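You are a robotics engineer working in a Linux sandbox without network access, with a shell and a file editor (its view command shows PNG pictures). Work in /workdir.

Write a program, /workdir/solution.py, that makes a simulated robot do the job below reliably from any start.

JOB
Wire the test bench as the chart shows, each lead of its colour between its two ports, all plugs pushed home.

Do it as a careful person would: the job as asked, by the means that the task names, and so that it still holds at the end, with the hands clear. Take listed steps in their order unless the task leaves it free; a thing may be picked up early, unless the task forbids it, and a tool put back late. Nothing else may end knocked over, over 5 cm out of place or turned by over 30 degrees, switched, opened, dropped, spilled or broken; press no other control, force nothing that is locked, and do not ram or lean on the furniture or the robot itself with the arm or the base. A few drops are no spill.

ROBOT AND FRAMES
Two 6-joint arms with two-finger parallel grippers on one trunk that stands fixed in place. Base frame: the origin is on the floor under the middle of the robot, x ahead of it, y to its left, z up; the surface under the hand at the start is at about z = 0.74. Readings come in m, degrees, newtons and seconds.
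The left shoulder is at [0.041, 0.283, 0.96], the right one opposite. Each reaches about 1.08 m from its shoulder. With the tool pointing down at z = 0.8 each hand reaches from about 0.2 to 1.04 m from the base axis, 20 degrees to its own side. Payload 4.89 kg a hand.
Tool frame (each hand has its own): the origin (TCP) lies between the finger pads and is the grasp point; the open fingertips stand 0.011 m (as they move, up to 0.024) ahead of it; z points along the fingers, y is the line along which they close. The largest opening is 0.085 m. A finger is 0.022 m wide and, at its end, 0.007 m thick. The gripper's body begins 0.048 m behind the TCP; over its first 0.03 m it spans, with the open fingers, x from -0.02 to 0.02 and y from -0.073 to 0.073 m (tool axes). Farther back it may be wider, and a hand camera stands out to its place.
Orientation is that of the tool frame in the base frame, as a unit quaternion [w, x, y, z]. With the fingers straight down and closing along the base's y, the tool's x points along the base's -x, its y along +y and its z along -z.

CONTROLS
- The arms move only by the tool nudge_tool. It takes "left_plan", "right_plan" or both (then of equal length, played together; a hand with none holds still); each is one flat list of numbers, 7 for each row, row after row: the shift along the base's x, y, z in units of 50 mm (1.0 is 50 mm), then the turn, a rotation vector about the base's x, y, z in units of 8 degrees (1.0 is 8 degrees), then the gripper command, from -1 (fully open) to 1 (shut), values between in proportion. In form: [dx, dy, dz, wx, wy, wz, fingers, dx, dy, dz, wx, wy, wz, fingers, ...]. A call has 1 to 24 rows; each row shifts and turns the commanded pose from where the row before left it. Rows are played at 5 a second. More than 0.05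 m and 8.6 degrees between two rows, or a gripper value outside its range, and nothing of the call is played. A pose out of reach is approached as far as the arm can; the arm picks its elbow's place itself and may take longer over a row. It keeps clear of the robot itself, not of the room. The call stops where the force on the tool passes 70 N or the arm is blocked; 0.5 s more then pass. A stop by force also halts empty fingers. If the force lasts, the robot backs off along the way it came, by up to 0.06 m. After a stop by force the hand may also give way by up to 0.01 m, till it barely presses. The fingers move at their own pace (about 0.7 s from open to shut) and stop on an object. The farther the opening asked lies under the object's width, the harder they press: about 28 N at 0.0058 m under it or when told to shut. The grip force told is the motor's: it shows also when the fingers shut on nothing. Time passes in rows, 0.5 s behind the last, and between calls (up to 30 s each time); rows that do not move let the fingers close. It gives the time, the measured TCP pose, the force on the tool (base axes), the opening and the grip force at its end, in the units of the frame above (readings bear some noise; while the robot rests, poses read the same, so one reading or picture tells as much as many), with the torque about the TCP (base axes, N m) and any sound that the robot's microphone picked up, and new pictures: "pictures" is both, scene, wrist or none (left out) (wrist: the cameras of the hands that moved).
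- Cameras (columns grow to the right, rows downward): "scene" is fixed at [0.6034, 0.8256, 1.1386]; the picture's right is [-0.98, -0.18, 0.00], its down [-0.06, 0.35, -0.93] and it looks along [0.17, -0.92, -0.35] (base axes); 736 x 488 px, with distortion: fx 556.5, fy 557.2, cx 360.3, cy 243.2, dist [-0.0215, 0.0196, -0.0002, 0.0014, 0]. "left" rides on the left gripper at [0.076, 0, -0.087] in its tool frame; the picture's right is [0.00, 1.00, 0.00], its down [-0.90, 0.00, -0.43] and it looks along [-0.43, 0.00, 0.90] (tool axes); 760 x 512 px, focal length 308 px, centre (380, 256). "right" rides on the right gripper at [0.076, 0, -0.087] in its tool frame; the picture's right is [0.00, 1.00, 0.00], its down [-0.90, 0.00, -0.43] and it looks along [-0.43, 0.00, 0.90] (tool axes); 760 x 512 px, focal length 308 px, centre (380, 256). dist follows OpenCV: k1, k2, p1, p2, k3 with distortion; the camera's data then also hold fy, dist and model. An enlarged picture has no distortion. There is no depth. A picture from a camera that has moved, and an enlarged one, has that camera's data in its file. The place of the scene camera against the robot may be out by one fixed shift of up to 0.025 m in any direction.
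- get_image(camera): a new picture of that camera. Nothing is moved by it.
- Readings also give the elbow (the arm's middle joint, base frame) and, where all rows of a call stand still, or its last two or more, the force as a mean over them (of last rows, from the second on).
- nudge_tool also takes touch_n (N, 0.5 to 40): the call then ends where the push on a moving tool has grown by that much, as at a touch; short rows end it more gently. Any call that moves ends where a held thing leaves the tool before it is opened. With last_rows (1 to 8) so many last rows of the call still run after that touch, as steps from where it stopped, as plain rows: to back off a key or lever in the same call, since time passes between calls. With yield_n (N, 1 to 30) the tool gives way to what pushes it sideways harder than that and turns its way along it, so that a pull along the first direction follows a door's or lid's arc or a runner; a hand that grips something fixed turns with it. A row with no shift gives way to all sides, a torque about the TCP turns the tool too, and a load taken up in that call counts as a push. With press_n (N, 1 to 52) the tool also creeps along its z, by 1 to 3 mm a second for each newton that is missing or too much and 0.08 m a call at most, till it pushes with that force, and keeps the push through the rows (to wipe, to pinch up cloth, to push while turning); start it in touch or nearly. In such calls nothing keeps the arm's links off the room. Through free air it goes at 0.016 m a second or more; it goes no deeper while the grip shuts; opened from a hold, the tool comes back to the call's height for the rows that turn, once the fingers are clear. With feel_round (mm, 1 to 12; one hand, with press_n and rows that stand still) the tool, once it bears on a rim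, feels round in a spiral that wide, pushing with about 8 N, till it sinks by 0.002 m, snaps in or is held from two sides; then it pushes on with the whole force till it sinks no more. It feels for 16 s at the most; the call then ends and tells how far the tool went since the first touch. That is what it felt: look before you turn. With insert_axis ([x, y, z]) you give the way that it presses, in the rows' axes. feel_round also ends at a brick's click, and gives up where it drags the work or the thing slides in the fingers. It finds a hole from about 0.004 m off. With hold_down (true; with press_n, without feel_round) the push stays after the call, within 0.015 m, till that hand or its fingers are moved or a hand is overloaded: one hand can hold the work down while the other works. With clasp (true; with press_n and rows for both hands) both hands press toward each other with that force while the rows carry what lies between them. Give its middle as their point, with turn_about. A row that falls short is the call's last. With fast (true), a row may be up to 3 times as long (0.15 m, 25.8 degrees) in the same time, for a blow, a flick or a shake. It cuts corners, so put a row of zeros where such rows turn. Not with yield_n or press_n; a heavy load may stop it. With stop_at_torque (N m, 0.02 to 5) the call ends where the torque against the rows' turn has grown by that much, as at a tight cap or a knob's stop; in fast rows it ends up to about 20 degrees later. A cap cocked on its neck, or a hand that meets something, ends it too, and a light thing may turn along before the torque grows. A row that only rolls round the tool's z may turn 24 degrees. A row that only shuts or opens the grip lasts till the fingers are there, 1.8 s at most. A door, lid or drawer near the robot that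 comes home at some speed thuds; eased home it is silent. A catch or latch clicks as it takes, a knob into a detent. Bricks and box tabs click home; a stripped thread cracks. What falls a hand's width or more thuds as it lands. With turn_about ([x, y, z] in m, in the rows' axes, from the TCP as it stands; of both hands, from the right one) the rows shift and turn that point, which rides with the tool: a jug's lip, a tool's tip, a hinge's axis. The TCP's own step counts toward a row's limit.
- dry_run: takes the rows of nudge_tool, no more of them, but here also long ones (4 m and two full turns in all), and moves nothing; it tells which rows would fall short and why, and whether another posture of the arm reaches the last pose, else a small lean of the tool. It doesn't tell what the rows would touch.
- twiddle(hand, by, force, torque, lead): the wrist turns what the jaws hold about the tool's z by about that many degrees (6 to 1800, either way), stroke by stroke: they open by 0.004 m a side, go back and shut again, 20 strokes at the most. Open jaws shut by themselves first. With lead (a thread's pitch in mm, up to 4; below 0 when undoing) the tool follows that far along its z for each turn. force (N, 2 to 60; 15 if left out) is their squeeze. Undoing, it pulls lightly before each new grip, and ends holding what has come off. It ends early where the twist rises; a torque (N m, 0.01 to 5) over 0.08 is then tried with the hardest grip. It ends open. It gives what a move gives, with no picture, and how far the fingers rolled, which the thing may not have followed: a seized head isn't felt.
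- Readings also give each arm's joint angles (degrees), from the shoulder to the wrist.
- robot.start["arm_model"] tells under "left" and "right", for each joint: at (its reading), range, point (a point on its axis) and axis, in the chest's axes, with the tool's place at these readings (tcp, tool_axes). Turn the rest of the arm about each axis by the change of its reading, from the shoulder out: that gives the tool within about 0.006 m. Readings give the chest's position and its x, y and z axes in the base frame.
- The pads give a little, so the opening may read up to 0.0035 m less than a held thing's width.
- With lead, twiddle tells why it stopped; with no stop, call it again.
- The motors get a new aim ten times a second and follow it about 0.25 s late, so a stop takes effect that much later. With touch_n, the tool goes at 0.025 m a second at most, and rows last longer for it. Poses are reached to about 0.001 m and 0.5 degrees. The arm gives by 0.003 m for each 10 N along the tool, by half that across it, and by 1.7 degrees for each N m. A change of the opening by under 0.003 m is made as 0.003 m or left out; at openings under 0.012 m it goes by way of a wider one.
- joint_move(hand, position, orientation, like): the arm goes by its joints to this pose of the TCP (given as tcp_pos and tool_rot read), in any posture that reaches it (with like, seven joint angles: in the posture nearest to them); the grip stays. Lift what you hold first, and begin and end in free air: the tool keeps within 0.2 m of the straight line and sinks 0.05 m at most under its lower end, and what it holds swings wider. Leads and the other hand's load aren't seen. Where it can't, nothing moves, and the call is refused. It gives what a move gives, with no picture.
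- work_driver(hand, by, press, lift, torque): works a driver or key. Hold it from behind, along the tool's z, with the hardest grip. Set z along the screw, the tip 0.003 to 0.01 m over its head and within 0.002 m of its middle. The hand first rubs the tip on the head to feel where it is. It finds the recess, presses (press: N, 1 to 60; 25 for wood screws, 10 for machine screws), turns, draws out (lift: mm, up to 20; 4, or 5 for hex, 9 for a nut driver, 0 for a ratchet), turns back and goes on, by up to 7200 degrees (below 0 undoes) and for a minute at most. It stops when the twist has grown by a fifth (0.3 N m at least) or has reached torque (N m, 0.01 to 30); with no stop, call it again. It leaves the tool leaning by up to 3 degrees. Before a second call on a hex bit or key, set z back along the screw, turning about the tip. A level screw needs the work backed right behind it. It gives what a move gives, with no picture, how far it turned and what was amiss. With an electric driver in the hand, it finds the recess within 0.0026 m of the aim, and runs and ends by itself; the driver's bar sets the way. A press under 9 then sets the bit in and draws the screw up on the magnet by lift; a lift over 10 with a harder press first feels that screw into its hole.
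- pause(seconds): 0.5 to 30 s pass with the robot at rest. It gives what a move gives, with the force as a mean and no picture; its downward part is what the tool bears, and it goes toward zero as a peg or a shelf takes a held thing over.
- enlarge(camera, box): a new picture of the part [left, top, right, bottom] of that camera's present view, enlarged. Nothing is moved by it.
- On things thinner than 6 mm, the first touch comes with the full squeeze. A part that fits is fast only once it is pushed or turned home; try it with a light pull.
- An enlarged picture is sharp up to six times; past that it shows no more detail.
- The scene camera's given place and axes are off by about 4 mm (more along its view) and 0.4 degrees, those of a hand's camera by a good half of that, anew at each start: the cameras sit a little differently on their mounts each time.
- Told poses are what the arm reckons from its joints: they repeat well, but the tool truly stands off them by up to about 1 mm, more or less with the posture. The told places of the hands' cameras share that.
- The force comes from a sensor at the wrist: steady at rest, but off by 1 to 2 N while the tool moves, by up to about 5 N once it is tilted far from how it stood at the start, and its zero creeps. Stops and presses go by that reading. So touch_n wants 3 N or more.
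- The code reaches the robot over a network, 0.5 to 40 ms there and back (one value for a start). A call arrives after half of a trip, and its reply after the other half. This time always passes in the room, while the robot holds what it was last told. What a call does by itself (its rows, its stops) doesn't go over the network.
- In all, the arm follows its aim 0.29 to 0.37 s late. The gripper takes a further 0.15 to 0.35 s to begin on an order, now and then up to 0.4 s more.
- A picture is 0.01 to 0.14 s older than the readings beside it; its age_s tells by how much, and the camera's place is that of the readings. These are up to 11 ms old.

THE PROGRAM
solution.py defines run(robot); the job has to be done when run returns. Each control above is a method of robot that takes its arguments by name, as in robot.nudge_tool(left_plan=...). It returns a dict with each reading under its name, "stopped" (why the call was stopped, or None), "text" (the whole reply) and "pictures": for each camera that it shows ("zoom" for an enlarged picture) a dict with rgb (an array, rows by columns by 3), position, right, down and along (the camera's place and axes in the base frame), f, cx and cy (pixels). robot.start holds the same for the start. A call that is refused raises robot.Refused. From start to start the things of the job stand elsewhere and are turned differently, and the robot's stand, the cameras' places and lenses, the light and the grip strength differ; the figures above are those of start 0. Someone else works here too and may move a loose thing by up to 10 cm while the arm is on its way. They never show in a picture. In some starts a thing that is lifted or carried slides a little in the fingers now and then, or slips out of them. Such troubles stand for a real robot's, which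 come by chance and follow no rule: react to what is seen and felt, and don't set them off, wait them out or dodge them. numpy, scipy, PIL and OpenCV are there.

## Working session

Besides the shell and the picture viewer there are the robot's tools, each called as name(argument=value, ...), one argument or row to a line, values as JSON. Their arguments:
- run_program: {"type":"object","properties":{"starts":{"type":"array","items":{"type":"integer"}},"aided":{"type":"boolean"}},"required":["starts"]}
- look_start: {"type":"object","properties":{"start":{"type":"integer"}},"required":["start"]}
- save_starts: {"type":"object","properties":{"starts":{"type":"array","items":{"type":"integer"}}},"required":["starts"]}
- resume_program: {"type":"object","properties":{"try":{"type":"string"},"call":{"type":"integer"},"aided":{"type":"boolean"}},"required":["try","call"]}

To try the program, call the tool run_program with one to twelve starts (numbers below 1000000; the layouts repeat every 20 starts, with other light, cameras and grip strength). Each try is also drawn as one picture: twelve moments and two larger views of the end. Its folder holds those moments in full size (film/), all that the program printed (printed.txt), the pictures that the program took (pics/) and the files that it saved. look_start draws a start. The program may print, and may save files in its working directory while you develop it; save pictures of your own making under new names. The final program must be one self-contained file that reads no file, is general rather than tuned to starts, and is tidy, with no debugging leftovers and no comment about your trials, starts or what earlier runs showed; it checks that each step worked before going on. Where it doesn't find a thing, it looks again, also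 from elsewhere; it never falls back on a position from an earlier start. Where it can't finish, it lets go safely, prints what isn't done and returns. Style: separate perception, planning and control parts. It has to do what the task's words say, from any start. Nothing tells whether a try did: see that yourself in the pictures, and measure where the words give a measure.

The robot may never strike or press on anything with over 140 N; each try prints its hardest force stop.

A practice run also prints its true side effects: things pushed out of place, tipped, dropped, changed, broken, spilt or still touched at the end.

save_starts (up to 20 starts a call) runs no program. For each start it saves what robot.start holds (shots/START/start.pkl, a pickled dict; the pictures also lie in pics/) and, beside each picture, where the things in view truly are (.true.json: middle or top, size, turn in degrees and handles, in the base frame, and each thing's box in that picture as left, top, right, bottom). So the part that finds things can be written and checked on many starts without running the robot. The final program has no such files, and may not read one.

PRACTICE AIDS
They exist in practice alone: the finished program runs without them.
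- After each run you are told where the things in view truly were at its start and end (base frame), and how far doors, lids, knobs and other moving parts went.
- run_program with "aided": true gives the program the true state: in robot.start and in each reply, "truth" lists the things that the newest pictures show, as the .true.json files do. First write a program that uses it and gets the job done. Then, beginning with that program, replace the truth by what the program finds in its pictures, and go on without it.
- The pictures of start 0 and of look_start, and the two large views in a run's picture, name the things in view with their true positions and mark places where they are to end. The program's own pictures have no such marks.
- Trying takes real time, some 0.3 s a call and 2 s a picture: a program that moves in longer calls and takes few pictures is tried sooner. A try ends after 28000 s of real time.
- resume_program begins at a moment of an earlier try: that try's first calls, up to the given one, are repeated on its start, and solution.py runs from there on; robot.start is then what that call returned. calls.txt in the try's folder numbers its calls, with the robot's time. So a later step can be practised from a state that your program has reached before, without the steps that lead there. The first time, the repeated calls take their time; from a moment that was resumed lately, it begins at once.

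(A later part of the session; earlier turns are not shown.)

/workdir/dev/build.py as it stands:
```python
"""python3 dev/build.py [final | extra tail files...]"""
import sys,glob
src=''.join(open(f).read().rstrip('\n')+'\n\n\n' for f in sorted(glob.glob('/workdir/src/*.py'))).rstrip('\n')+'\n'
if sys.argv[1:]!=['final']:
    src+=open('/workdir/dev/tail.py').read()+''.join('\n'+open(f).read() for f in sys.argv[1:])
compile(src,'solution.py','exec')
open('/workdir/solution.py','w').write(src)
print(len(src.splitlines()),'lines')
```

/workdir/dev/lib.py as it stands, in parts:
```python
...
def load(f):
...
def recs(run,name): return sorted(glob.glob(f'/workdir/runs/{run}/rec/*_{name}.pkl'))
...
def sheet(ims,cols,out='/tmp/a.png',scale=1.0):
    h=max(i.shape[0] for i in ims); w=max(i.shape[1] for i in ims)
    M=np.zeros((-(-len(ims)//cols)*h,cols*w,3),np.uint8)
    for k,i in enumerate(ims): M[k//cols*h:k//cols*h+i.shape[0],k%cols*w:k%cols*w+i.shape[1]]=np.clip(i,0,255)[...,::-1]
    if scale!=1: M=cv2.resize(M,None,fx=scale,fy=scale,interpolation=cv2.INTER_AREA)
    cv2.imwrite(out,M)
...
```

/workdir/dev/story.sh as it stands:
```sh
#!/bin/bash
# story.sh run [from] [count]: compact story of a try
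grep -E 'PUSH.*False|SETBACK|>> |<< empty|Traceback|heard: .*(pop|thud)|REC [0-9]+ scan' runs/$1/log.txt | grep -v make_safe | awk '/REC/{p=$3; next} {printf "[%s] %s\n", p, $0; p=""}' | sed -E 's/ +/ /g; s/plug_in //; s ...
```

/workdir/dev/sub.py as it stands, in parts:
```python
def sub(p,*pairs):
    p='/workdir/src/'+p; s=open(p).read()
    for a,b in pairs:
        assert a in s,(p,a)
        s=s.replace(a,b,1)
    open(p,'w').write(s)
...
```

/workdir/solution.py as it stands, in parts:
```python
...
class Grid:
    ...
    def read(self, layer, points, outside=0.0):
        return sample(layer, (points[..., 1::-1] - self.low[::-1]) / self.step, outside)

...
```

```bash
cd /workdir; dev/story.sh 026_start900108 | grep -B2 -A2 INJECT | cut -c1-140;  dev/story.sh 026_start900126 | grep -B1 -A3 -E "INJECT" | cut -c1-140; grep -h INJECT runs/02[2346]_*/log.txt | cut -c1-80; for r in runs/026_*; do b=$(basename $r); echo "$b resets $(grep -c 'RESET' $r/log.txt) clear $(grep -c '>> clear' $r/log.txt) rake $(grep -c '>> rake' $r/log.txt) setb $(grep -c 'SETBACK' $r/log.txt)"; done
```

```text
[20] 134 >> right RESET -> the right yellow socket roll -12 landing [ 0.8129 -0.1995 0. ]
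[] 149 mv r t125 21 [ 0.841 -0.4791 0.0619] -0.1 20.0 -12.0 F [ 0.8 -0.4 -0.4] gap 0.0101 heard: pop
[] 151 >> INJECT 0 4 15 [ 0.83 -0.466 0.154]
[] 153 mv r t128 0 [ 0.8298 -0.4657 0.1543] 0.1 19.7 -10.9 F [ 0.4 -0.4 -1. ] gap 0.0189 heard: thud
[] 154 !! slipped (injected)
--
[48] 280 >> right red test (0.649,-0.496,-99) -> the right red socket landing [ 0.7189 -0.1112 0. ]
[60] 349 >> right red test (0.715,-0.122,96) -> the left red socket
[64] 359 >> INJECT 0 6 16 [ 0.736 -0.16 0.086]
[] 364 !! slipped (injected)
[66] 370 >> right red test (0.737,-0.143,83) -> the left red socket
[78] 424 >> right black test (0.718,-0.517,-92) -> the right black socket landing [ 0.698 -0.0913 0. ]
[82] 473 >> INJECT 0 2 5 [ 0.735 -0.253 0.388]
[] 476 mv r t408 0 [ 0.7349 -0.2523 0.3884] -83.9 20.2 0.1 F [ 0.8 -1.1 -0.2] gap 0.0189 heard: thud
[] 479 !! slipped (injected)
[16] 93 >> right yellow test (0.821,-0.167,89) -> the right yellow socket roll -12 landing [ 0.698 -0.2447 0. ]
[20] 107 >> INJECT 0 13 14 [ 0.78 -0.284 0.372]
[] 109 mv r t112 0 [ 0.7797 -0.2841 0.3726] 88.9 19.8 0.3 F [-1.1 -0.4 0.2] gap 0.018 heard: thud
[] 111 !! slipped (injected)
[22] 118 >> right blue test (0.756,-0.155,90) -> the right blue socket roll -20 landing [ 0.6983 -0.2845 0. ]
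--
[56] 302 >> right blue test (0.769,-0.260,89) -> the left blue socket
[60] 313 >> INJECT 0 9 15 [ 0.774 -0.339 0.087]
[] 316 !! slipped (injected)
[62] 320 >> right blue test (0.769,-0.313,65) -> the left blue socket
[74] 369 >> right yellow test (0.816,-0.343,105) -> the right yellow socket roll -12 landing [ 0.7885 -0.2006 0. ]
--
[146] 886 >> clear left wide (0.721,0.352,109) -> [ 0.6877 -0.3064] yaw -100
[150] 907 >> INJECT 0 9 14 [0.745 0.281 0.262]
[] 910 mv l t704 0 [0.7453 0.2809 0.262 ] 109.1 19.9 -0.1 F [ 0.9 -1.6 1.2] gap 0.0247 heard: thud
[] 912 !! slipped (injected)
[152] 924 >> clear left wide (0.706,0.387,113) -> [ 0.6877 -0.3064] yaw -100
  241 >> INJECT 0 9 17 [ 0.806 -0.277  0.248]
  283 >> INJECT 0 25 37 [ 0.772 -0.212  0.387]
  315 >> INJECT 0 16 34 [ 0.709 -0.254  0.397]
  182 >> INJECT 0 3 12 [ 0.822 -0.254  0.087]
  214 >> INJECT 0 11 12 [ 0.781 -0.424  0.088]
  238 >> INJECT 0 5 7 [ 0.779 -0.416  0.087]
  325 >> INJECT 0 34 34 [ 0.81  -0.281  0.372]
  376 >> INJECT 1 13 31 [ 0.779 -0.494  0.17 ]
  540 >> INJECT 0 8 28 [ 0.79  -0.428  0.243]
  422 >> INJECT 0 4 34 [ 0.735 -0.216  0.124]
  597 >> INJECT 0 1 35 [ 0.7   -0.269  0.05 ]
  730 >> INJECT 0 12 17 [ 0.76  -0.243  0.087]
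  194 >> INJECT 2 8 32 [ 0.796 -0.401  0.261]
  290 >> INJECT 2 30 32 [ 0.781 -0.513  0.066]
  367 >> INJECT 0 4 15 [ 0.775 -0.29   0.086]
  223 >> INJECT 0 10 14 [ 0.782 -0.42   0.086]
  417 >> INJECT 0 8 16 [ 0.749 -0.226  0.087]
  830 >> INJECT 0 3 14 [0.782 0.202 0.086]
  151 >> INJECT 0 4 15 [ 0.83  -0.466  0.154]
  359 >> INJECT 0 6 16 [ 0.736 -0.16   0.086]
  473 >> INJECT 0 2 5 [ 0.735 -0.253  0.388]
  107 >> INJECT 0 13 14 [ 0.78  -0.284  0.372]
  313 >> INJECT 0 9 15 [ 0.774 -0.339  0.087]
  907 >> INJECT 0 9 14 [0.745 0.281 0.262]
026_start11228 resets 1 clear 1 rake 0 setb 0
026_start33339 resets 0 clear 2 rake 0 setb 0
026_start40518 resets 1 clear 1 rake 0 setb 0
026_start51022 resets 0 clear 1 rake 0 setb 0
026_start58206 resets 1 clear 2 rake 2 setb 0
026_start69308 resets 0 clear 1 rake 0 setb 0
026_start900108 resets 1 clear 1 rake 0 setb 39
026_start900126 resets 1 clear 3 rake 2 setb 5
```

```bash
cd /workdir; cat src/10_views.py src/20_survey.py src/40_held.py
```

```text
# ======================================================================================
# Perception: pictures
# ======================================================================================

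def sample(image, pixels, outside=0.0):
    """The image's values at these (column, row) places."""
    pixels = np.asarray(pixels, np.float32)
    count = pixels.size // 2
    sheet = np.zeros((-(-count // 1024) * 1024, 2), np.float32)
    sheet[:count] = pixels.reshape(-1, 2)
    values = cv2.remap(image, sheet.reshape(-1, 1024, 2), None, cv2.INTER_LINEAR,
                       borderValue=(outside,) * 4)
    return values.reshape(len(sheet), -1)[:count].reshape(pixels.shape[:-1] + image.shape[2:])


def smooth(image, sigma):
    return cv2.GaussianBlur(np.asarray(image, np.float32), (0, 0), sigma)


def chroma(rgb):
    """Colour without brightness: the logarithms of green and blue over red."""
    logs = np.log(np.asarray(rgb, np.float32) + 4.0)
    return logs[..., 1:] - logs[..., :1]


class View:
    """A hand camera's picture with its place in the bench frame."""

    def __init__(self, picture, frame, clear_rows=None):
        self.rgb = np.asarray(picture["rgb"], np.float32)
        self.eye = frame.point(picture["position"])
        self.axes = frame.vector([picture["right"], picture["down"], picture["along"]])
        self.focal = picture["f"]
        self.centre = np.array([picture["cx"], picture["cy"]]) - 0.5
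        self.clear_rows = clear_rows or len(self.rgb)

    def corrected(self, shift, turn, gains):
        """The view with its camera shifted, turned by that rotation vector, and its colours scaled."""
        self.rgb, self.eye = self.rgb * np.float32(gains), self.eye + shift
        self.axes = Rotation.from_rotvec(turn, degrees=True).apply(self.axes)
        return self

    def project(self, points):
        local = (points - self.eye) @ self.axes.T
        return self.centre + self.focal * local[..., :2] / np.maximum(local[..., 2:], 1e-3)

    def shows(self, points):
        pixels = self.project(points)
        return ((pixels >= 1) & (pixels <= (self.rgb.shape[1] - 2, self.clear_rows - 2))).all(-1)

    def colours(self, points):
        return sample(self.rgb, self.project(points))

    def rays(self, pixels):
        return (pixels - self.centre) / self.focal @ self.axes[:2] + self.axes[2]

    def beside(self, point, shift):
        """The point as far away as this one that shows so many pixels beside it."""
        return self.eye + np.linalg.norm(point - self.eye) * unit(self.rays(self.project(point) + shift))

    def on_table(self, pixels):
        """Where the rays of these pixels meet the table top's plane."""
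        rays = self.rays(pixels)
        return self.eye - rays * self.eye[2] / np.minimum(rays[..., 2:], -1e-3)


class Grid:
    """A level raster: rows run along x, columns along y."""

    def __init__(self, low, high, step, z=0.0):
        self.low, self.step, self.z = np.asarray(low[:2], float), step, z
        self.x, self.y = (np.arange(a, b, step) for a, b in zip(low[:2], high[:2]))
        self.points = np.stack(np.broadcast_arrays(self.x[:, None], self.y, z), axis=-1)

    def read(self, layer, points, outside=0.0):
        return sample(layer, (points[..., 1::-1] - self.low[::-1]) / self.step, outside)

    def picture(self, views):
        """The views laid on the raster, and where they cover it."""
        rgb = np.zeros(self.points.shape, np.float32)
        seen = np.zeros(rgb.shape[:2], bool)
        for view in views:
            fresh = view.shows(self.points) & ~seen
            if fresh.any():
                rgb[fresh] = view.colours(self.points[fresh])
                seen |= fresh
        return rgb, seen


def table_colour(rgb):
    """The colour of the table top, the bluest large part of these pixels; or None if it is not there."""
    pixels = rgb.reshape(-1, 3)[::5]
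    blueness = chroma(pixels).sum(1) * (pixels.sum(1) > 120)
    for level in np.arange(1.1, 0.15, -0.05):
        if np.sum(np.abs(blueness - level) < 0.075) > max(0.03 * len(pixels), 200):
            return np.median(pixels[(blueness > max(level - 0.25, 0.05)) & (blueness < level + 0.075)], axis=0)
    return None


def unlike_table(rgb, table):
    """How far each pixel is from bare table, lit or shaded (shade is a little bluer); 1 is the limit."""
    tint = np.abs(chroma(rgb) - chroma(table) - (0.01, 0.05)) / (0.09, 0.17)
    return np.maximum(tint.max(-1), 0.3 * table.sum() / (rgb.sum(-1) + 1.0))


def table_mask(view):
    """The table top in the clear part of a view, with the leads on it closed over."""
    rgb = smooth(view.rgb, 1.5)[:view.clear_rows]
    table = table_colour(rgb)
    if table is None:
        return np.zeros(rgb.shape[:2], bool)
    mask = ndimage.binary_opening(unlike_table(rgb, table) < 1.0, iterations=2)
    mask = cv2.morphologyEx(mask.astype(np.uint8), cv2.MORPH_CLOSE, np.ones((21, 21), np.uint8))
    labels, count = ndimage.label(mask)
    sizes = np.bincount(labels.ravel(), minlength=2)[1:]
    return labels == 1 + sizes.argmax()


def fit_outline(view, image, outline, placed, start, spread, reaches):
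    """Move a model's outline onto the edges at which `image` falls off outward.

    `outline(values)` gives short pieces of the outline as pairs of the model's points, which
    run clockwise round it in the picture, and `placed(values, points)` puts such points in
    the bench frame.  `spread` is how well `start` is known, and `reaches` how many pixels
    the rounds search.  Returns the values and the share of the outline that lies on an edge.
    """
    image, start, spread = smooth(image, 1.0), np.array(start, float), np.array(spread, float)
    values = start.copy()
    for reach in reaches:
        pieces = outline(values)
        ends = view.project(placed(values, pieces))
        pixels, outward = ends.mean(1), unit(ends[:, 1] - ends[:, 0])[:, ::-1] * (1, -1)
        steps = np.arange(-reach - 1, reach + 1.25, 0.5)
        profiles = sample(image, pixels[:, None] + steps[:, None] * outward[:, None], np.nan)
        fall, steps = np.nan_to_num(profiles[:, :-4] - profiles[:, 4:]).clip(0), steps[2:-2]
        peak = steps[(fall * np.exp(-(steps / reach) ** 2)).argmax(1)]
        near = fall ** 3 * (np.abs(steps - peak[:, None]) <= 1.5)
        offsets = (near * steps).sum(1) / (near.sum(1) + 1e-9)
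        strength = np.minimum(fall.max(1) / (np.percentile(fall.max(1), 60) + 1e-9), 1.0)
        moved = [view.project(placed(values + 0.01 * change, pieces)).mean(1) for change in np.diag(spread)]
        slopes = ((moved - pixels) * outward).sum(-1).T / 0.01
        step = np.zeros(len(values))
        for _ in range(8):
            misses = offsets - slopes @ step
            weights = 0.1 * strength / (1 + (misses / (0.3 * reach)) ** 2) ** 2
            step = np.linalg.solve((slopes.T * weights) @ slopes + np.eye(len(values)),
                                   slopes.T @ (weights * offsets) + (start - values) / spread)
        values = values + step * spread
    return values, float(np.mean((np.abs(misses) < 1.5) & (strength > 0.3)))


def pieces_of(first, last, count):
    """A line cut into so many pieces, each a pair of points."""
    points = np.linspace(np.array(first, float), np.array(last, float), count + 1)
    return np.stack([points[:-1], points[1:]], axis=1)


def best_outline_match(view, image, pieces, placed, trials):
    """Of these trial values, those that put the outline on the steepest edges."""
    ends = view.project(np.array([placed(values, pieces) for values in trials]))
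    pixels, outward = ends.mean(2), 4.0 * unit(ends[:, :, 1] - ends[:, :, 0])[..., ::-1] * (1, -1)
    image = smooth(image, 3.0)
    fall = sample(image, pixels - outward, np.nan) - sample(image, pixels + outward, np.nan)
    return trials[np.nan_to_num(fall).clip(-40, 40).mean(1).argmax()]


def measure_mount(view, tcp, tool_axes, gap):
    """How the camera sits off its told place, from the outline of the open fingers.

    Returns its shift in tool axes and its roll about the tool's z, and the share of the
    outline that was found.
    """
    tip, half, inner = OPEN_TIP_REACH, PAD_HALF_WIDTH, -gap / 2
    corner_x, corner_z = half - 0.17 * PAD_CORNER, tip - 0.45 * PAD_CORNER
    finger = np.concatenate([
        pieces_of((corner_x, inner - 0.005, corner_z), (corner_x, inner - 0.001, corner_z), 20),
        pieces_of((0.4 * half, inner, tip), (-0.4 * half, inner, tip), 20),
        pieces_of((-half, inner, tip - 0.007), (-half, inner, tip - 0.034), 20)])
    pieces = np.concatenate([finger, finger[:, ::-1] * (1, -1, 1)])

    def placed(error, points):
        from_eye = points - CAMERA_PLACE - error[:3]
        from_eye = from_eye - np.radians(error[3]) * np.cross(UP, from_eye)
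        return tcp + (CAMERA_PLACE + from_eye) @ tool_axes.T

    darkness = -view.rgb[..., 2]
    span = np.arange(-0.009, 0.0091, 0.001)
    trials = np.array(list(itertools.product(span, span, span, [0.0])))
    start = best_outline_match(view, darkness, pieces[::3], placed, trials)
    return fit_outline(view, darkness, lambda _: pieces, placed, start, [0.004] * 3 + [0.3], (10, 6, 4, 3, 3))

# ======================================================================================
# Perception: the bench, its ports and the chart
# ======================================================================================

def find_front_edge(views):
    """The yaw in which the table lies beyond its front edge, or None."""
    points, inward = [], []
    for view in views:
        mask = smooth(table_mask(view), 3.0)
        rows, columns = np.nonzero(np.abs(mask - 0.5) < 0.07)
        pixels = np.stack([columns, rows], axis=1).astype(float)
        slope = np.stack([np.gradient(mask, axis=k)[rows, columns] for k in (1, 0)], axis=1)
        points.append(view.on_table(pixels))
        inward.append(unit(view.on_table(pixels + unit(slope + 1e-9)) - points[-1]))
    points, inward = np.concatenate(points), np.concatenate(inward)
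    best = np.zeros(len(points), bool)
    for yaw in np.arange(-75.0, 75.0, 1.0):
        facing = inward @ heading(yaw) > 0.95
        if facing.sum() > best.sum():
            depth = points @ heading(yaw)
            counts, edges = np.histogram(depth[facing], np.arange(0.0, 1.5, 0.005))
            middle = edges[np.convolve(counts, np.ones(3), "same").argmax()] + 0.0025
            on_line = facing & (np.abs(depth - middle) < 0.008)
            best = on_line if on_line.sum() > best.sum() else best
    if best.sum() < 150:
        return None
    along = cv2.fitLine(points[best, :2].astype(np.float32), cv2.DIST_HUBER, 0.001, 1e-4, 1e-4)
    return float(np.degrees(np.arctan(-along[0, 0] / along[1, 0])))


def measure_bench(views):
    """The bench's outline as far as the views show it, and whether they show all of it."""
    grid = Grid((0.1, -1.3), (1.5, 1.3), 0.002)
    seen, table = np.zeros((2,) + grid.points.shape[:2])
    for view in views:
        shown = view.shows(grid.points)
        seen += shown
        table[shown] += sample(table_mask(view).astype(np.float32), view.project(grid.points[shown]))
    table, seen = table > 0.5 * seen, seen > 0
    widths = table.sum(1)
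    front = np.argmax(widths > 0.5 * widths.max())
    strip = slice(front + 5, front + 100)
    columns = np.nonzero(table[strip].sum(0) > 20)[0]
    if not len(columns):
        raise Setback("the table top does not show")
    right, left = columns[[0, -1]]
    whole = all(seen[strip, np.clip(beyond, 0, len(grid.y) - 1)].sum() > 30
                for beyond in (right - 10, left + 10))
    ahead = 6
    ending = table[:-ahead] & seen[ahead:] & ~table[ahead:]
    last = front + 50 + np.argmax(ending[front + 50:].sum(1))
    if ending[last].sum() < 0.5 * (left - right):
        return Bench(grid.x[front], grid.y[right], grid.y[left], grid.x[front] + WORKING_DEPTH), False
    face = last + int(np.median(table[last:last + ahead + 1, ending[last]].sum(0)))
    return Bench(grid.x[front], grid.y[right], grid.y[left], grid.x[face]), whole


def port_zones(kind, step, ringed):
    """Soft masks of a port's hole, rim, coloured ring (if `ringed`) and surround, and their window."""
    across = np.arange(-round(0.009 / step), round(0.009 / step) + 1) * step
    up = across[:, None]
    if kind is TEST:
        distance = np.hypot(across, up) - kind.tip_width / 2
    else:
        distance = np.maximum(np.abs(across) - kind.tip_width / 2, np.abs(up) - kind.tip_height / 2)
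    limits = [PORT_PLAY, 2 * PORT_PLAY] + [SOCKET_RING - kind.tip_width / 2] * ringed
    within = [0.5 - 0.5 * np.tanh((distance - limit) / 0.0003) for limit in limits]
    zones = np.diff([np.zeros_like(distance), *within, np.ones_like(distance)], axis=0)
    return zones, distance < limits[-1] + 0.0012


def port_likeness(rgb, zones, window):
    """For each place of a face's picture, how much of its variance a port there would explain."""
    basis = np.linalg.qr(np.column_stack([np.ones(window.sum()), zones[:-1, window].T]))[0]
    kernels = np.zeros((basis.shape[1],) + window.shape)
    kernels[:, window] = basis.T
    rgb = rgb.astype(float)
    mean, *parts = [(cv2.filter2D(rgb, -1, kernel) ** 2).sum(-1) for kernel in kernels]
    variance = cv2.filter2D((rgb ** 2).sum(-1), -1, window.astype(float)) - mean
    return sum(parts) / (variance + 40.0 * window.sum())


def face_points(middle, across, up):
    """Points of the upright face through `middle`: rows run upward, columns to the left."""
    return middle + np.stack(np.broadcast_arrays(0.0, across, up[:, None]), axis=-1)


def along_ray(eye, point, axis, value):
    """Where the ray from the eye through a point has that value on one axis."""
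    return eye + (point - eye) * (value - eye[axis]) / (point[axis] - eye[axis])


def find_ports(view, bench):
    """The empty ports that a view shows."""
    step = 0.00025
    middle = np.array([bench.face, 0.0, PORT_HEIGHT])
    across = np.arange(bench.right, bench.left, step)
    across = across[view.shows(face_points(middle, across, np.zeros(1)))[0]]
    if len(across) < 100:
        return []
    points = face_points(middle, across, np.arange(-0.018, 0.018, step))
    rgb = smooth(view.colours(points), 0.8)
    ports = []
    for kind in (WIDE, NARROW, TEST):
        zones, window = port_zones(kind, step, ringed=kind is TEST)
        half = len(window) // 2
        usable = ndimage.minimum_filter(view.shows(points), len(window), mode="constant")
        score = usable * port_likeness(rgb, zones, window)
        for row, column in zip(*np.nonzero((score == ndimage.maximum_filter(score, 41)) & (score > 0.6))):
            patch = rgb[row - half:row + half + 1, column - half:column + half + 1]
            ports.append(Port(kind, along_ray(view.eye, points[row, column], 2, PORT_HEIGHT),
                              np.median(patch[window & (zones[2] > 0.9)], axis=0), score[row, column]))
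    return ports


def locate_port(view, port, reach):
    """Where a close view shows a port, within that reach of its known place, and how clearly."""
    step, position = 0.00015, port.position
    zones, window = port_zones(port.kind, step, ringed=False)
    half = len(window) // 2
    for search in (reach, 0.001):
        span = np.arange(-round(search / step) - half, round(search / step) + half + 1) * step
        points = face_points(position, span, span)
        score = port_likeness(smooth(view.colours(points), 1.0), zones, window)[half:-half, half:-half]
        peak = np.unravel_index(score.argmax(), score.shape)
        summits = ndimage.label(score >= 0.9 * score.max())[0]
        row, column = ndimage.center_of_mass(score - 0.89 * score.max(), summits, summits[peak])
        up, across = span[half] + step * np.array([row, column])
        position = along_ray(view.eye, position + up * UP + across * LEFT, 2, position[2])
    return position, float(score.max())


def settle_ports(sightings):
    """One port for each place, the clearest of its sightings."""
    ports = []
    for port in sorted(sightings, key=lambda port: -port.score):
        if all(abs(port.position[1] - other.position[1]) > 0.02 for other in ports):
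            ports.append(port)
    return sorted(ports, key=lambda port: -port.position[1])


def name_by_colour(ports, names, palette):
    """The ports in the order of these colour names."""
    seen, known = chroma([port.rgb for port in ports]), chroma([palette[name] for name in names])
    misfit = np.linalg.norm(known[:, None] - seen, axis=-1) ** 2
    return [ports[k] for k in optimize.linear_sum_assignment(misfit)[1]]


def read_chart(view):
    """The phones' colours from the top of the chart down, or None if their swatches don't show."""
    rgb = smooth(view.rgb, 1.2)[:view.clear_rows]
    tint = chroma(rgb)
    references = chroma([*PHONE_RGB.values(), TABLE_RGB, LEAD_RGB["white"], (220, 200, 210)])
    nearest = np.linalg.norm(tint[:, :, None] - references, axis=-1).argmin(-1)
    swatches = []
    for number in range(len(PHONE_RGB)):
        mask = ndimage.binary_opening((nearest == number) & (rgb.max(-1) > 60), iterations=2)
        _, _, stats, centres = cv2.connectedComponentsWithStats(mask.astype(np.uint8))
        width, height, area = stats[:, 2:].T
        compact = (area > 0.6 * width * height) & (area > 40) & (area < 3000) & (width < 1.5 * height)
        swatches.append(np.column_stack([centres, np.sqrt(area)])[compact])
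    for column in map(np.array, itertools.product(*swatches)):
        order = np.argsort(-column[:, 1])
        steps, size = np.diff(column[order, :2], axis=0), column[:, 2].mean()
        pitch = np.abs(steps.mean(0))
        if (np.ptp(steps, axis=0).max() < 0.4 * size and np.ptp(column[:, 2]) < 0.6 * size
                and pitch[0] < pitch[1] < 2.5 * size):
            return [list(PHONE_RGB)[k] for k in order]
    return None


def chart_links(ports, phone_colours):
    """The chart's lines: the hub's ports count from the left, and test sockets pair by colour."""
    hub, phones, sockets = ([port for port in ports if port.kind is kind] for kind in (WIDE, NARROW, TEST))
    links = []
    for number, (port, phone, colour) in enumerate(
            zip(hub, name_by_colour(phones, phone_colours, PHONE_RGB), phone_colours), start=1):
        port.name, phone.name = f"hub port {number}", f"the {colour} phone"
        links.append(Link("white", (port, phone)))
    sockets = name_by_colour(sockets, TEST_COLOURS * 2, LEAD_RGB)
    for number, colour in enumerate(TEST_COLOURS):
        pair = sorted(sockets[number::len(TEST_COLOURS)], key=lambda port: -port.position[1])
        pair[0].name, pair[1].name = f"the left {colour} socket", f"the right {colour} socket"
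        links.append(Link(colour, tuple(pair)))
    return links
# ======================================================================================
# Perception: a plug in the fingers
# ======================================================================================

def plug_solids(kind, gap):
    """Points on the tip, the body and the sleeve of a plug that is held with that gap."""
    ball = unit(np.array([way for way in itertools.product(range(-2, 3), repeat=3) if any(way)]))
    corners = np.array(list(itertools.product((-0.5, 0.5), repeat=3)))

    def block(middle, size, radius):
        inner = middle * FORWARD + corners * (np.array(size) - 2 * radius)
        return (inner[:, None] + radius * ball).reshape(-1, 3)

    on_its_side = abs(gap - kind.height) < abs(gap - kind.width)
    section = (kind.height, kind.width) if on_its_side else (kind.width, kind.height)
    rounding = kind.tip_width / 2 if kind is TEST else 0.0007
    sleeve = np.concatenate([radius * ball * (0, 1, 1) - behind * FORWARD for radius, behind in
                             ((0.0028, kind.length), (0.0021, kind.length + SLEEVE_LENGTH))])
    return [block(0.0, (2 * kind.tip_length, kind.tip_width, kind.tip_height), rounding),
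            block(-kind.length / 2, (kind.length, *section), EDGE_RADIUS), sleeve]


def edge_field(image, faint):
    """For each pixel the way in which the image rises, as a vector of length one at a strong edge."""
    slopes = np.dstack(np.gradient(smooth(image, 1.5)))
    return slopes / np.sqrt((slopes ** 2).sum(-1, keepdims=True) + faint ** 2)


def measure_hold(view, tcp, tool_axes, hold, gap):
    """How a plug sits in the fingers, from its outline against the table, and the share found of that.

    The plug may have slid along the pads, and swivelled about the place where they press it.
    """
    def drawn(solids):
        sketch = np.zeros(view.rgb.shape[:2], np.uint8)
        for solid in solids:
            pixels = np.round(16 * view.project(tcp + solid @ tool_axes.T)).astype(np.int32)
            cv2.fillConvexPoly(sketch, cv2.convexHull(pixels), 1, shift=4)
        return sketch[:, 250:-250]

    def swivelled(points, pitch):
        pivot = -PIVOT_SETBACK * FORWARD
        level = pivot + (points - pivot) @ turned(0.0, pitch).T
        return hold.front + level @ turned(0.0, hold.tilt - 180.0).T

    clear = 1 - drawn(np.array(list(itertools.product(
        (-PAD_HALF_WIDTH - 0.0004, PAD_HALF_WIDTH), side * (gap / 2 + np.array([-0.0011, PAD_THICKNESS])),
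        (TIP_REACH - 0.001, TIP_REACH - 0.037)))) for side in (-1, 1))[..., None]
    down, across = 70, 8
    logs = np.log(view.rgb[:, 250:-250] + 20.0)
    edges = np.dstack([edge_field(logs @ CONTRASTS[colour], 0.015) for colour in (hold.colour, "metal")])
    edges = np.pad(clear * edges, ((down, down), (across, across), (0, 0)))
    tip, *solids = plug_solids(hold.kind, gap)
    matches = []
    for pitch in np.arange(-30.0, 30.5, 1.0):
        body = drawn(swivelled(solid, pitch) for solid in solids)
        outline = np.dstack(np.gradient(smooth(body | drawn([swivelled(tip, pitch)]), 1.0)))
        on_body = cv2.dilate(body, np.ones((7, 7)))[..., None]
        scores = cv2.matchTemplate(edges, np.dstack([outline * on_body, outline * (1 - on_body)]), cv2.TM_CCORR)
        row, column = np.unravel_index(scores.argmax(), scores.shape)
        length = np.linalg.norm(outline * np.roll(clear, (down - row, across - column), axis=(0, 1)), axis=-1).sum()
        matches.append((scores.max() - 0.3 * length, scores.max() / length, pitch, row, column))
    _, share, pitch, row, column = max(matches)
    front = view.beside(tcp + tool_axes @ swivelled(np.zeros(3), pitch), np.array([column - across, row - down]))
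    return replace(hold, front=(front - tcp) @ tool_axes, tilt=hold.tilt + pitch), float(share)
```

```bash
cd /workdir; python3 dev/build.py final; cat > dev/lint.py <<'E'
import ast,re,collections
s=open('/workdir/solution.py').read(); t=ast.parse(s)
for i,l in enumerate(s.splitlines(),1):
    if len(l)>120 or l!=l.rstrip(): print('line',i,len(l))
uses=collections.Counter()
for n in ast.walk(t):
    if isinstance(n,ast.Name) and isinstance(n.ctx,ast.Load): uses[n.id]+=1
    if isinstance(n,ast.Attribute) and isinstance(n.ctx,ast.Load): uses[n.attr]+=1
for n in ast.walk(t):
    if isinstance(n,(ast.FunctionDef,ast.ClassDef)) and not uses[n.name] and not n.name.startswith('__'): print('unused def',n.name)
    if isinstance(n,(ast.Import,ast.ImportFrom)):
        for a in n.names:
            if not uses[(a.asname or a.name)]: print('unused import',a.name)
    if isinstance(n,ast.Name) and isinstance(n.ctx,ast.Store) and not uses[n.id] and n.id!='_': print('unused name',n.id,n.lineno)
    if isinstance(n,ast.Attribute) and isinstance(n.ctx,ast.Store) and not uses[n.attr]: print('unused attr',n.attr,n.lineno)
    if isinstance(n,ast.FunctionDef):
        loads={m.id for m in ast.walk(n) if isinstance(m,ast.Name) and isinstance(m.ctx,ast.Load)}
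        for a in n.args.args:
            if a.arg not in loads and a.arg!='self': print('unused arg',n.name,a.arg)
        for m in ast.walk(n):
            if isinstance(m,ast.Name) and isinstance(m.ctx,ast.Store) and m.id not in loads and m.id!='_': print('unused local',n.name,m.id)
import builtins
defined={n.id for n in ast.walk(t) if isinstance(n,ast.Name) and isinstance(n.ctx,ast.Store)}|{n.name for n in ast.walk(t) if isinstance(n,(ast.FunctionDef,ast.ClassDef))}|{a.arg for n in ast.walk(t) if isinstance(n,ast.arguments) for a in n.args+[x for x in (n.vararg,n.kwarg) if x]}|{(a.asname or a.name) for n in ast.walk(t) if isinstance(n,(ast.Import,ast.ImportFrom)) for a in n.names}|{n.name for n in ast.walk(t) if isinstance(n,ast.ExceptHandler)}
print('undefined',{n.id for n in ast.walk(t) if isinstance(n,ast.Name)}-defined-set(dir(builtins)))
E
python3 dev/lint.py
```

```text
2080 lines
unused local table_mask count
undefined set()
```

```bash
cd /workdir; python3 - <<'E'
exec(open('/workdir/dev/sub.py').read())
sub('10_views.py',("    labels, count = ndimage.label(mask)\n","    labels = ndimage.label(mask)[0]\n"))
sub('../dev/build.py',("open(f).read().rstrip('\\n')","open(f).read().strip('\\n')"))
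E
python3 - <<'E'
exec(open('/workdir/dev/lib.py').read())
ims=[]
for run in ('026_start33339','026_start40518'):
    v=load(recs(run,'read_chart')[-1])[0]; ims.append(v.rgb)
sheet(ims,2)
E
ls runs/026_start33339/pics | tail -3
```

```text
528_zoom.png
529_zoom.json
529_zoom.png
```

View /tmp/a.png

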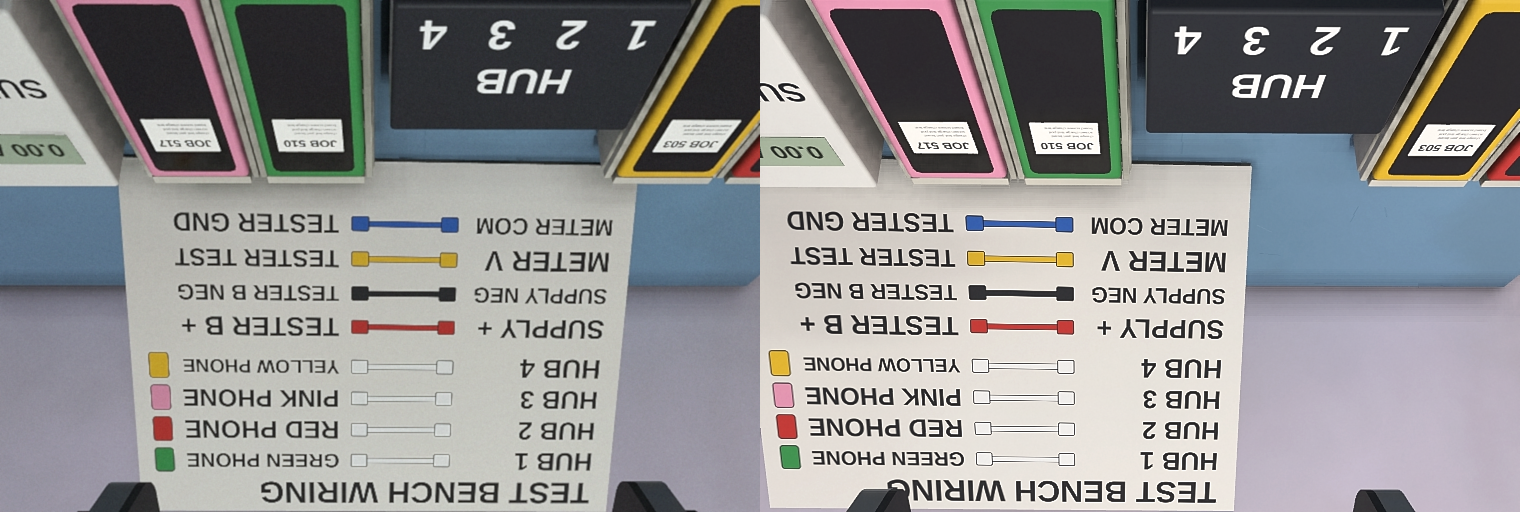

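View /workdir/runs/026_start33339/film.png

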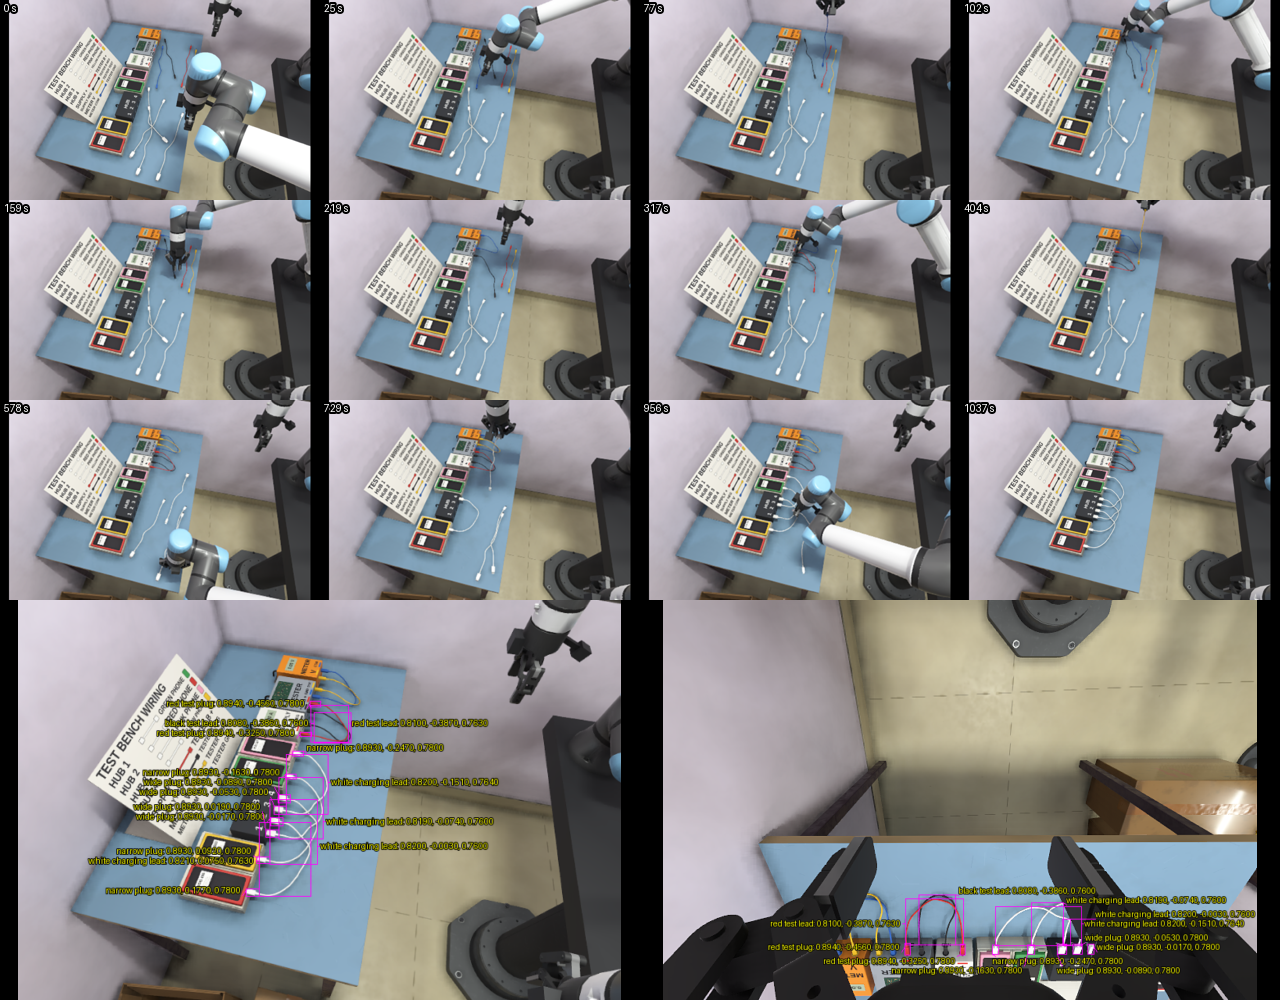

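```bash
cd /workdir && ls && ls dev src && wc -l src/*.py solution.py && ls runs | tail -12
```

```text
dev
pics
runs
shots
solution.py
src
start0
dev:
build.py
explib.py
geo.py
held_test.py
lib.py
lint.py
mont.py
ortho20.py
plan_test.py
scans.py
story.sh
sub.py
t1.py
tail.py
x_inject.py
x_profile.py
x_reset.py
x_resume.py
x_survey.py

src:
00_parts.py
10_views.py
20_survey.py
30_leads.py
40_held.py
50_reach.py
55_plan.py
60_arm.py
70_job.py
   305 src/00_parts.py
   191 src/10_views.py
   186 src/20_survey.py
   218 src/30_leads.py
    65 src/40_held.py
    68 src/50_reach.py
   399 src/55_plan.py
   277 src/60_arm.py
   359 src/70_job.py
  2080 solution.py
  4148 total
025_start69308
025_start73215
025_start86612
025_start91817
026_start11228
026_start33339
026_start40518
026_start51022
026_start58206
026_start69308
026_start900108
026_start900126
```

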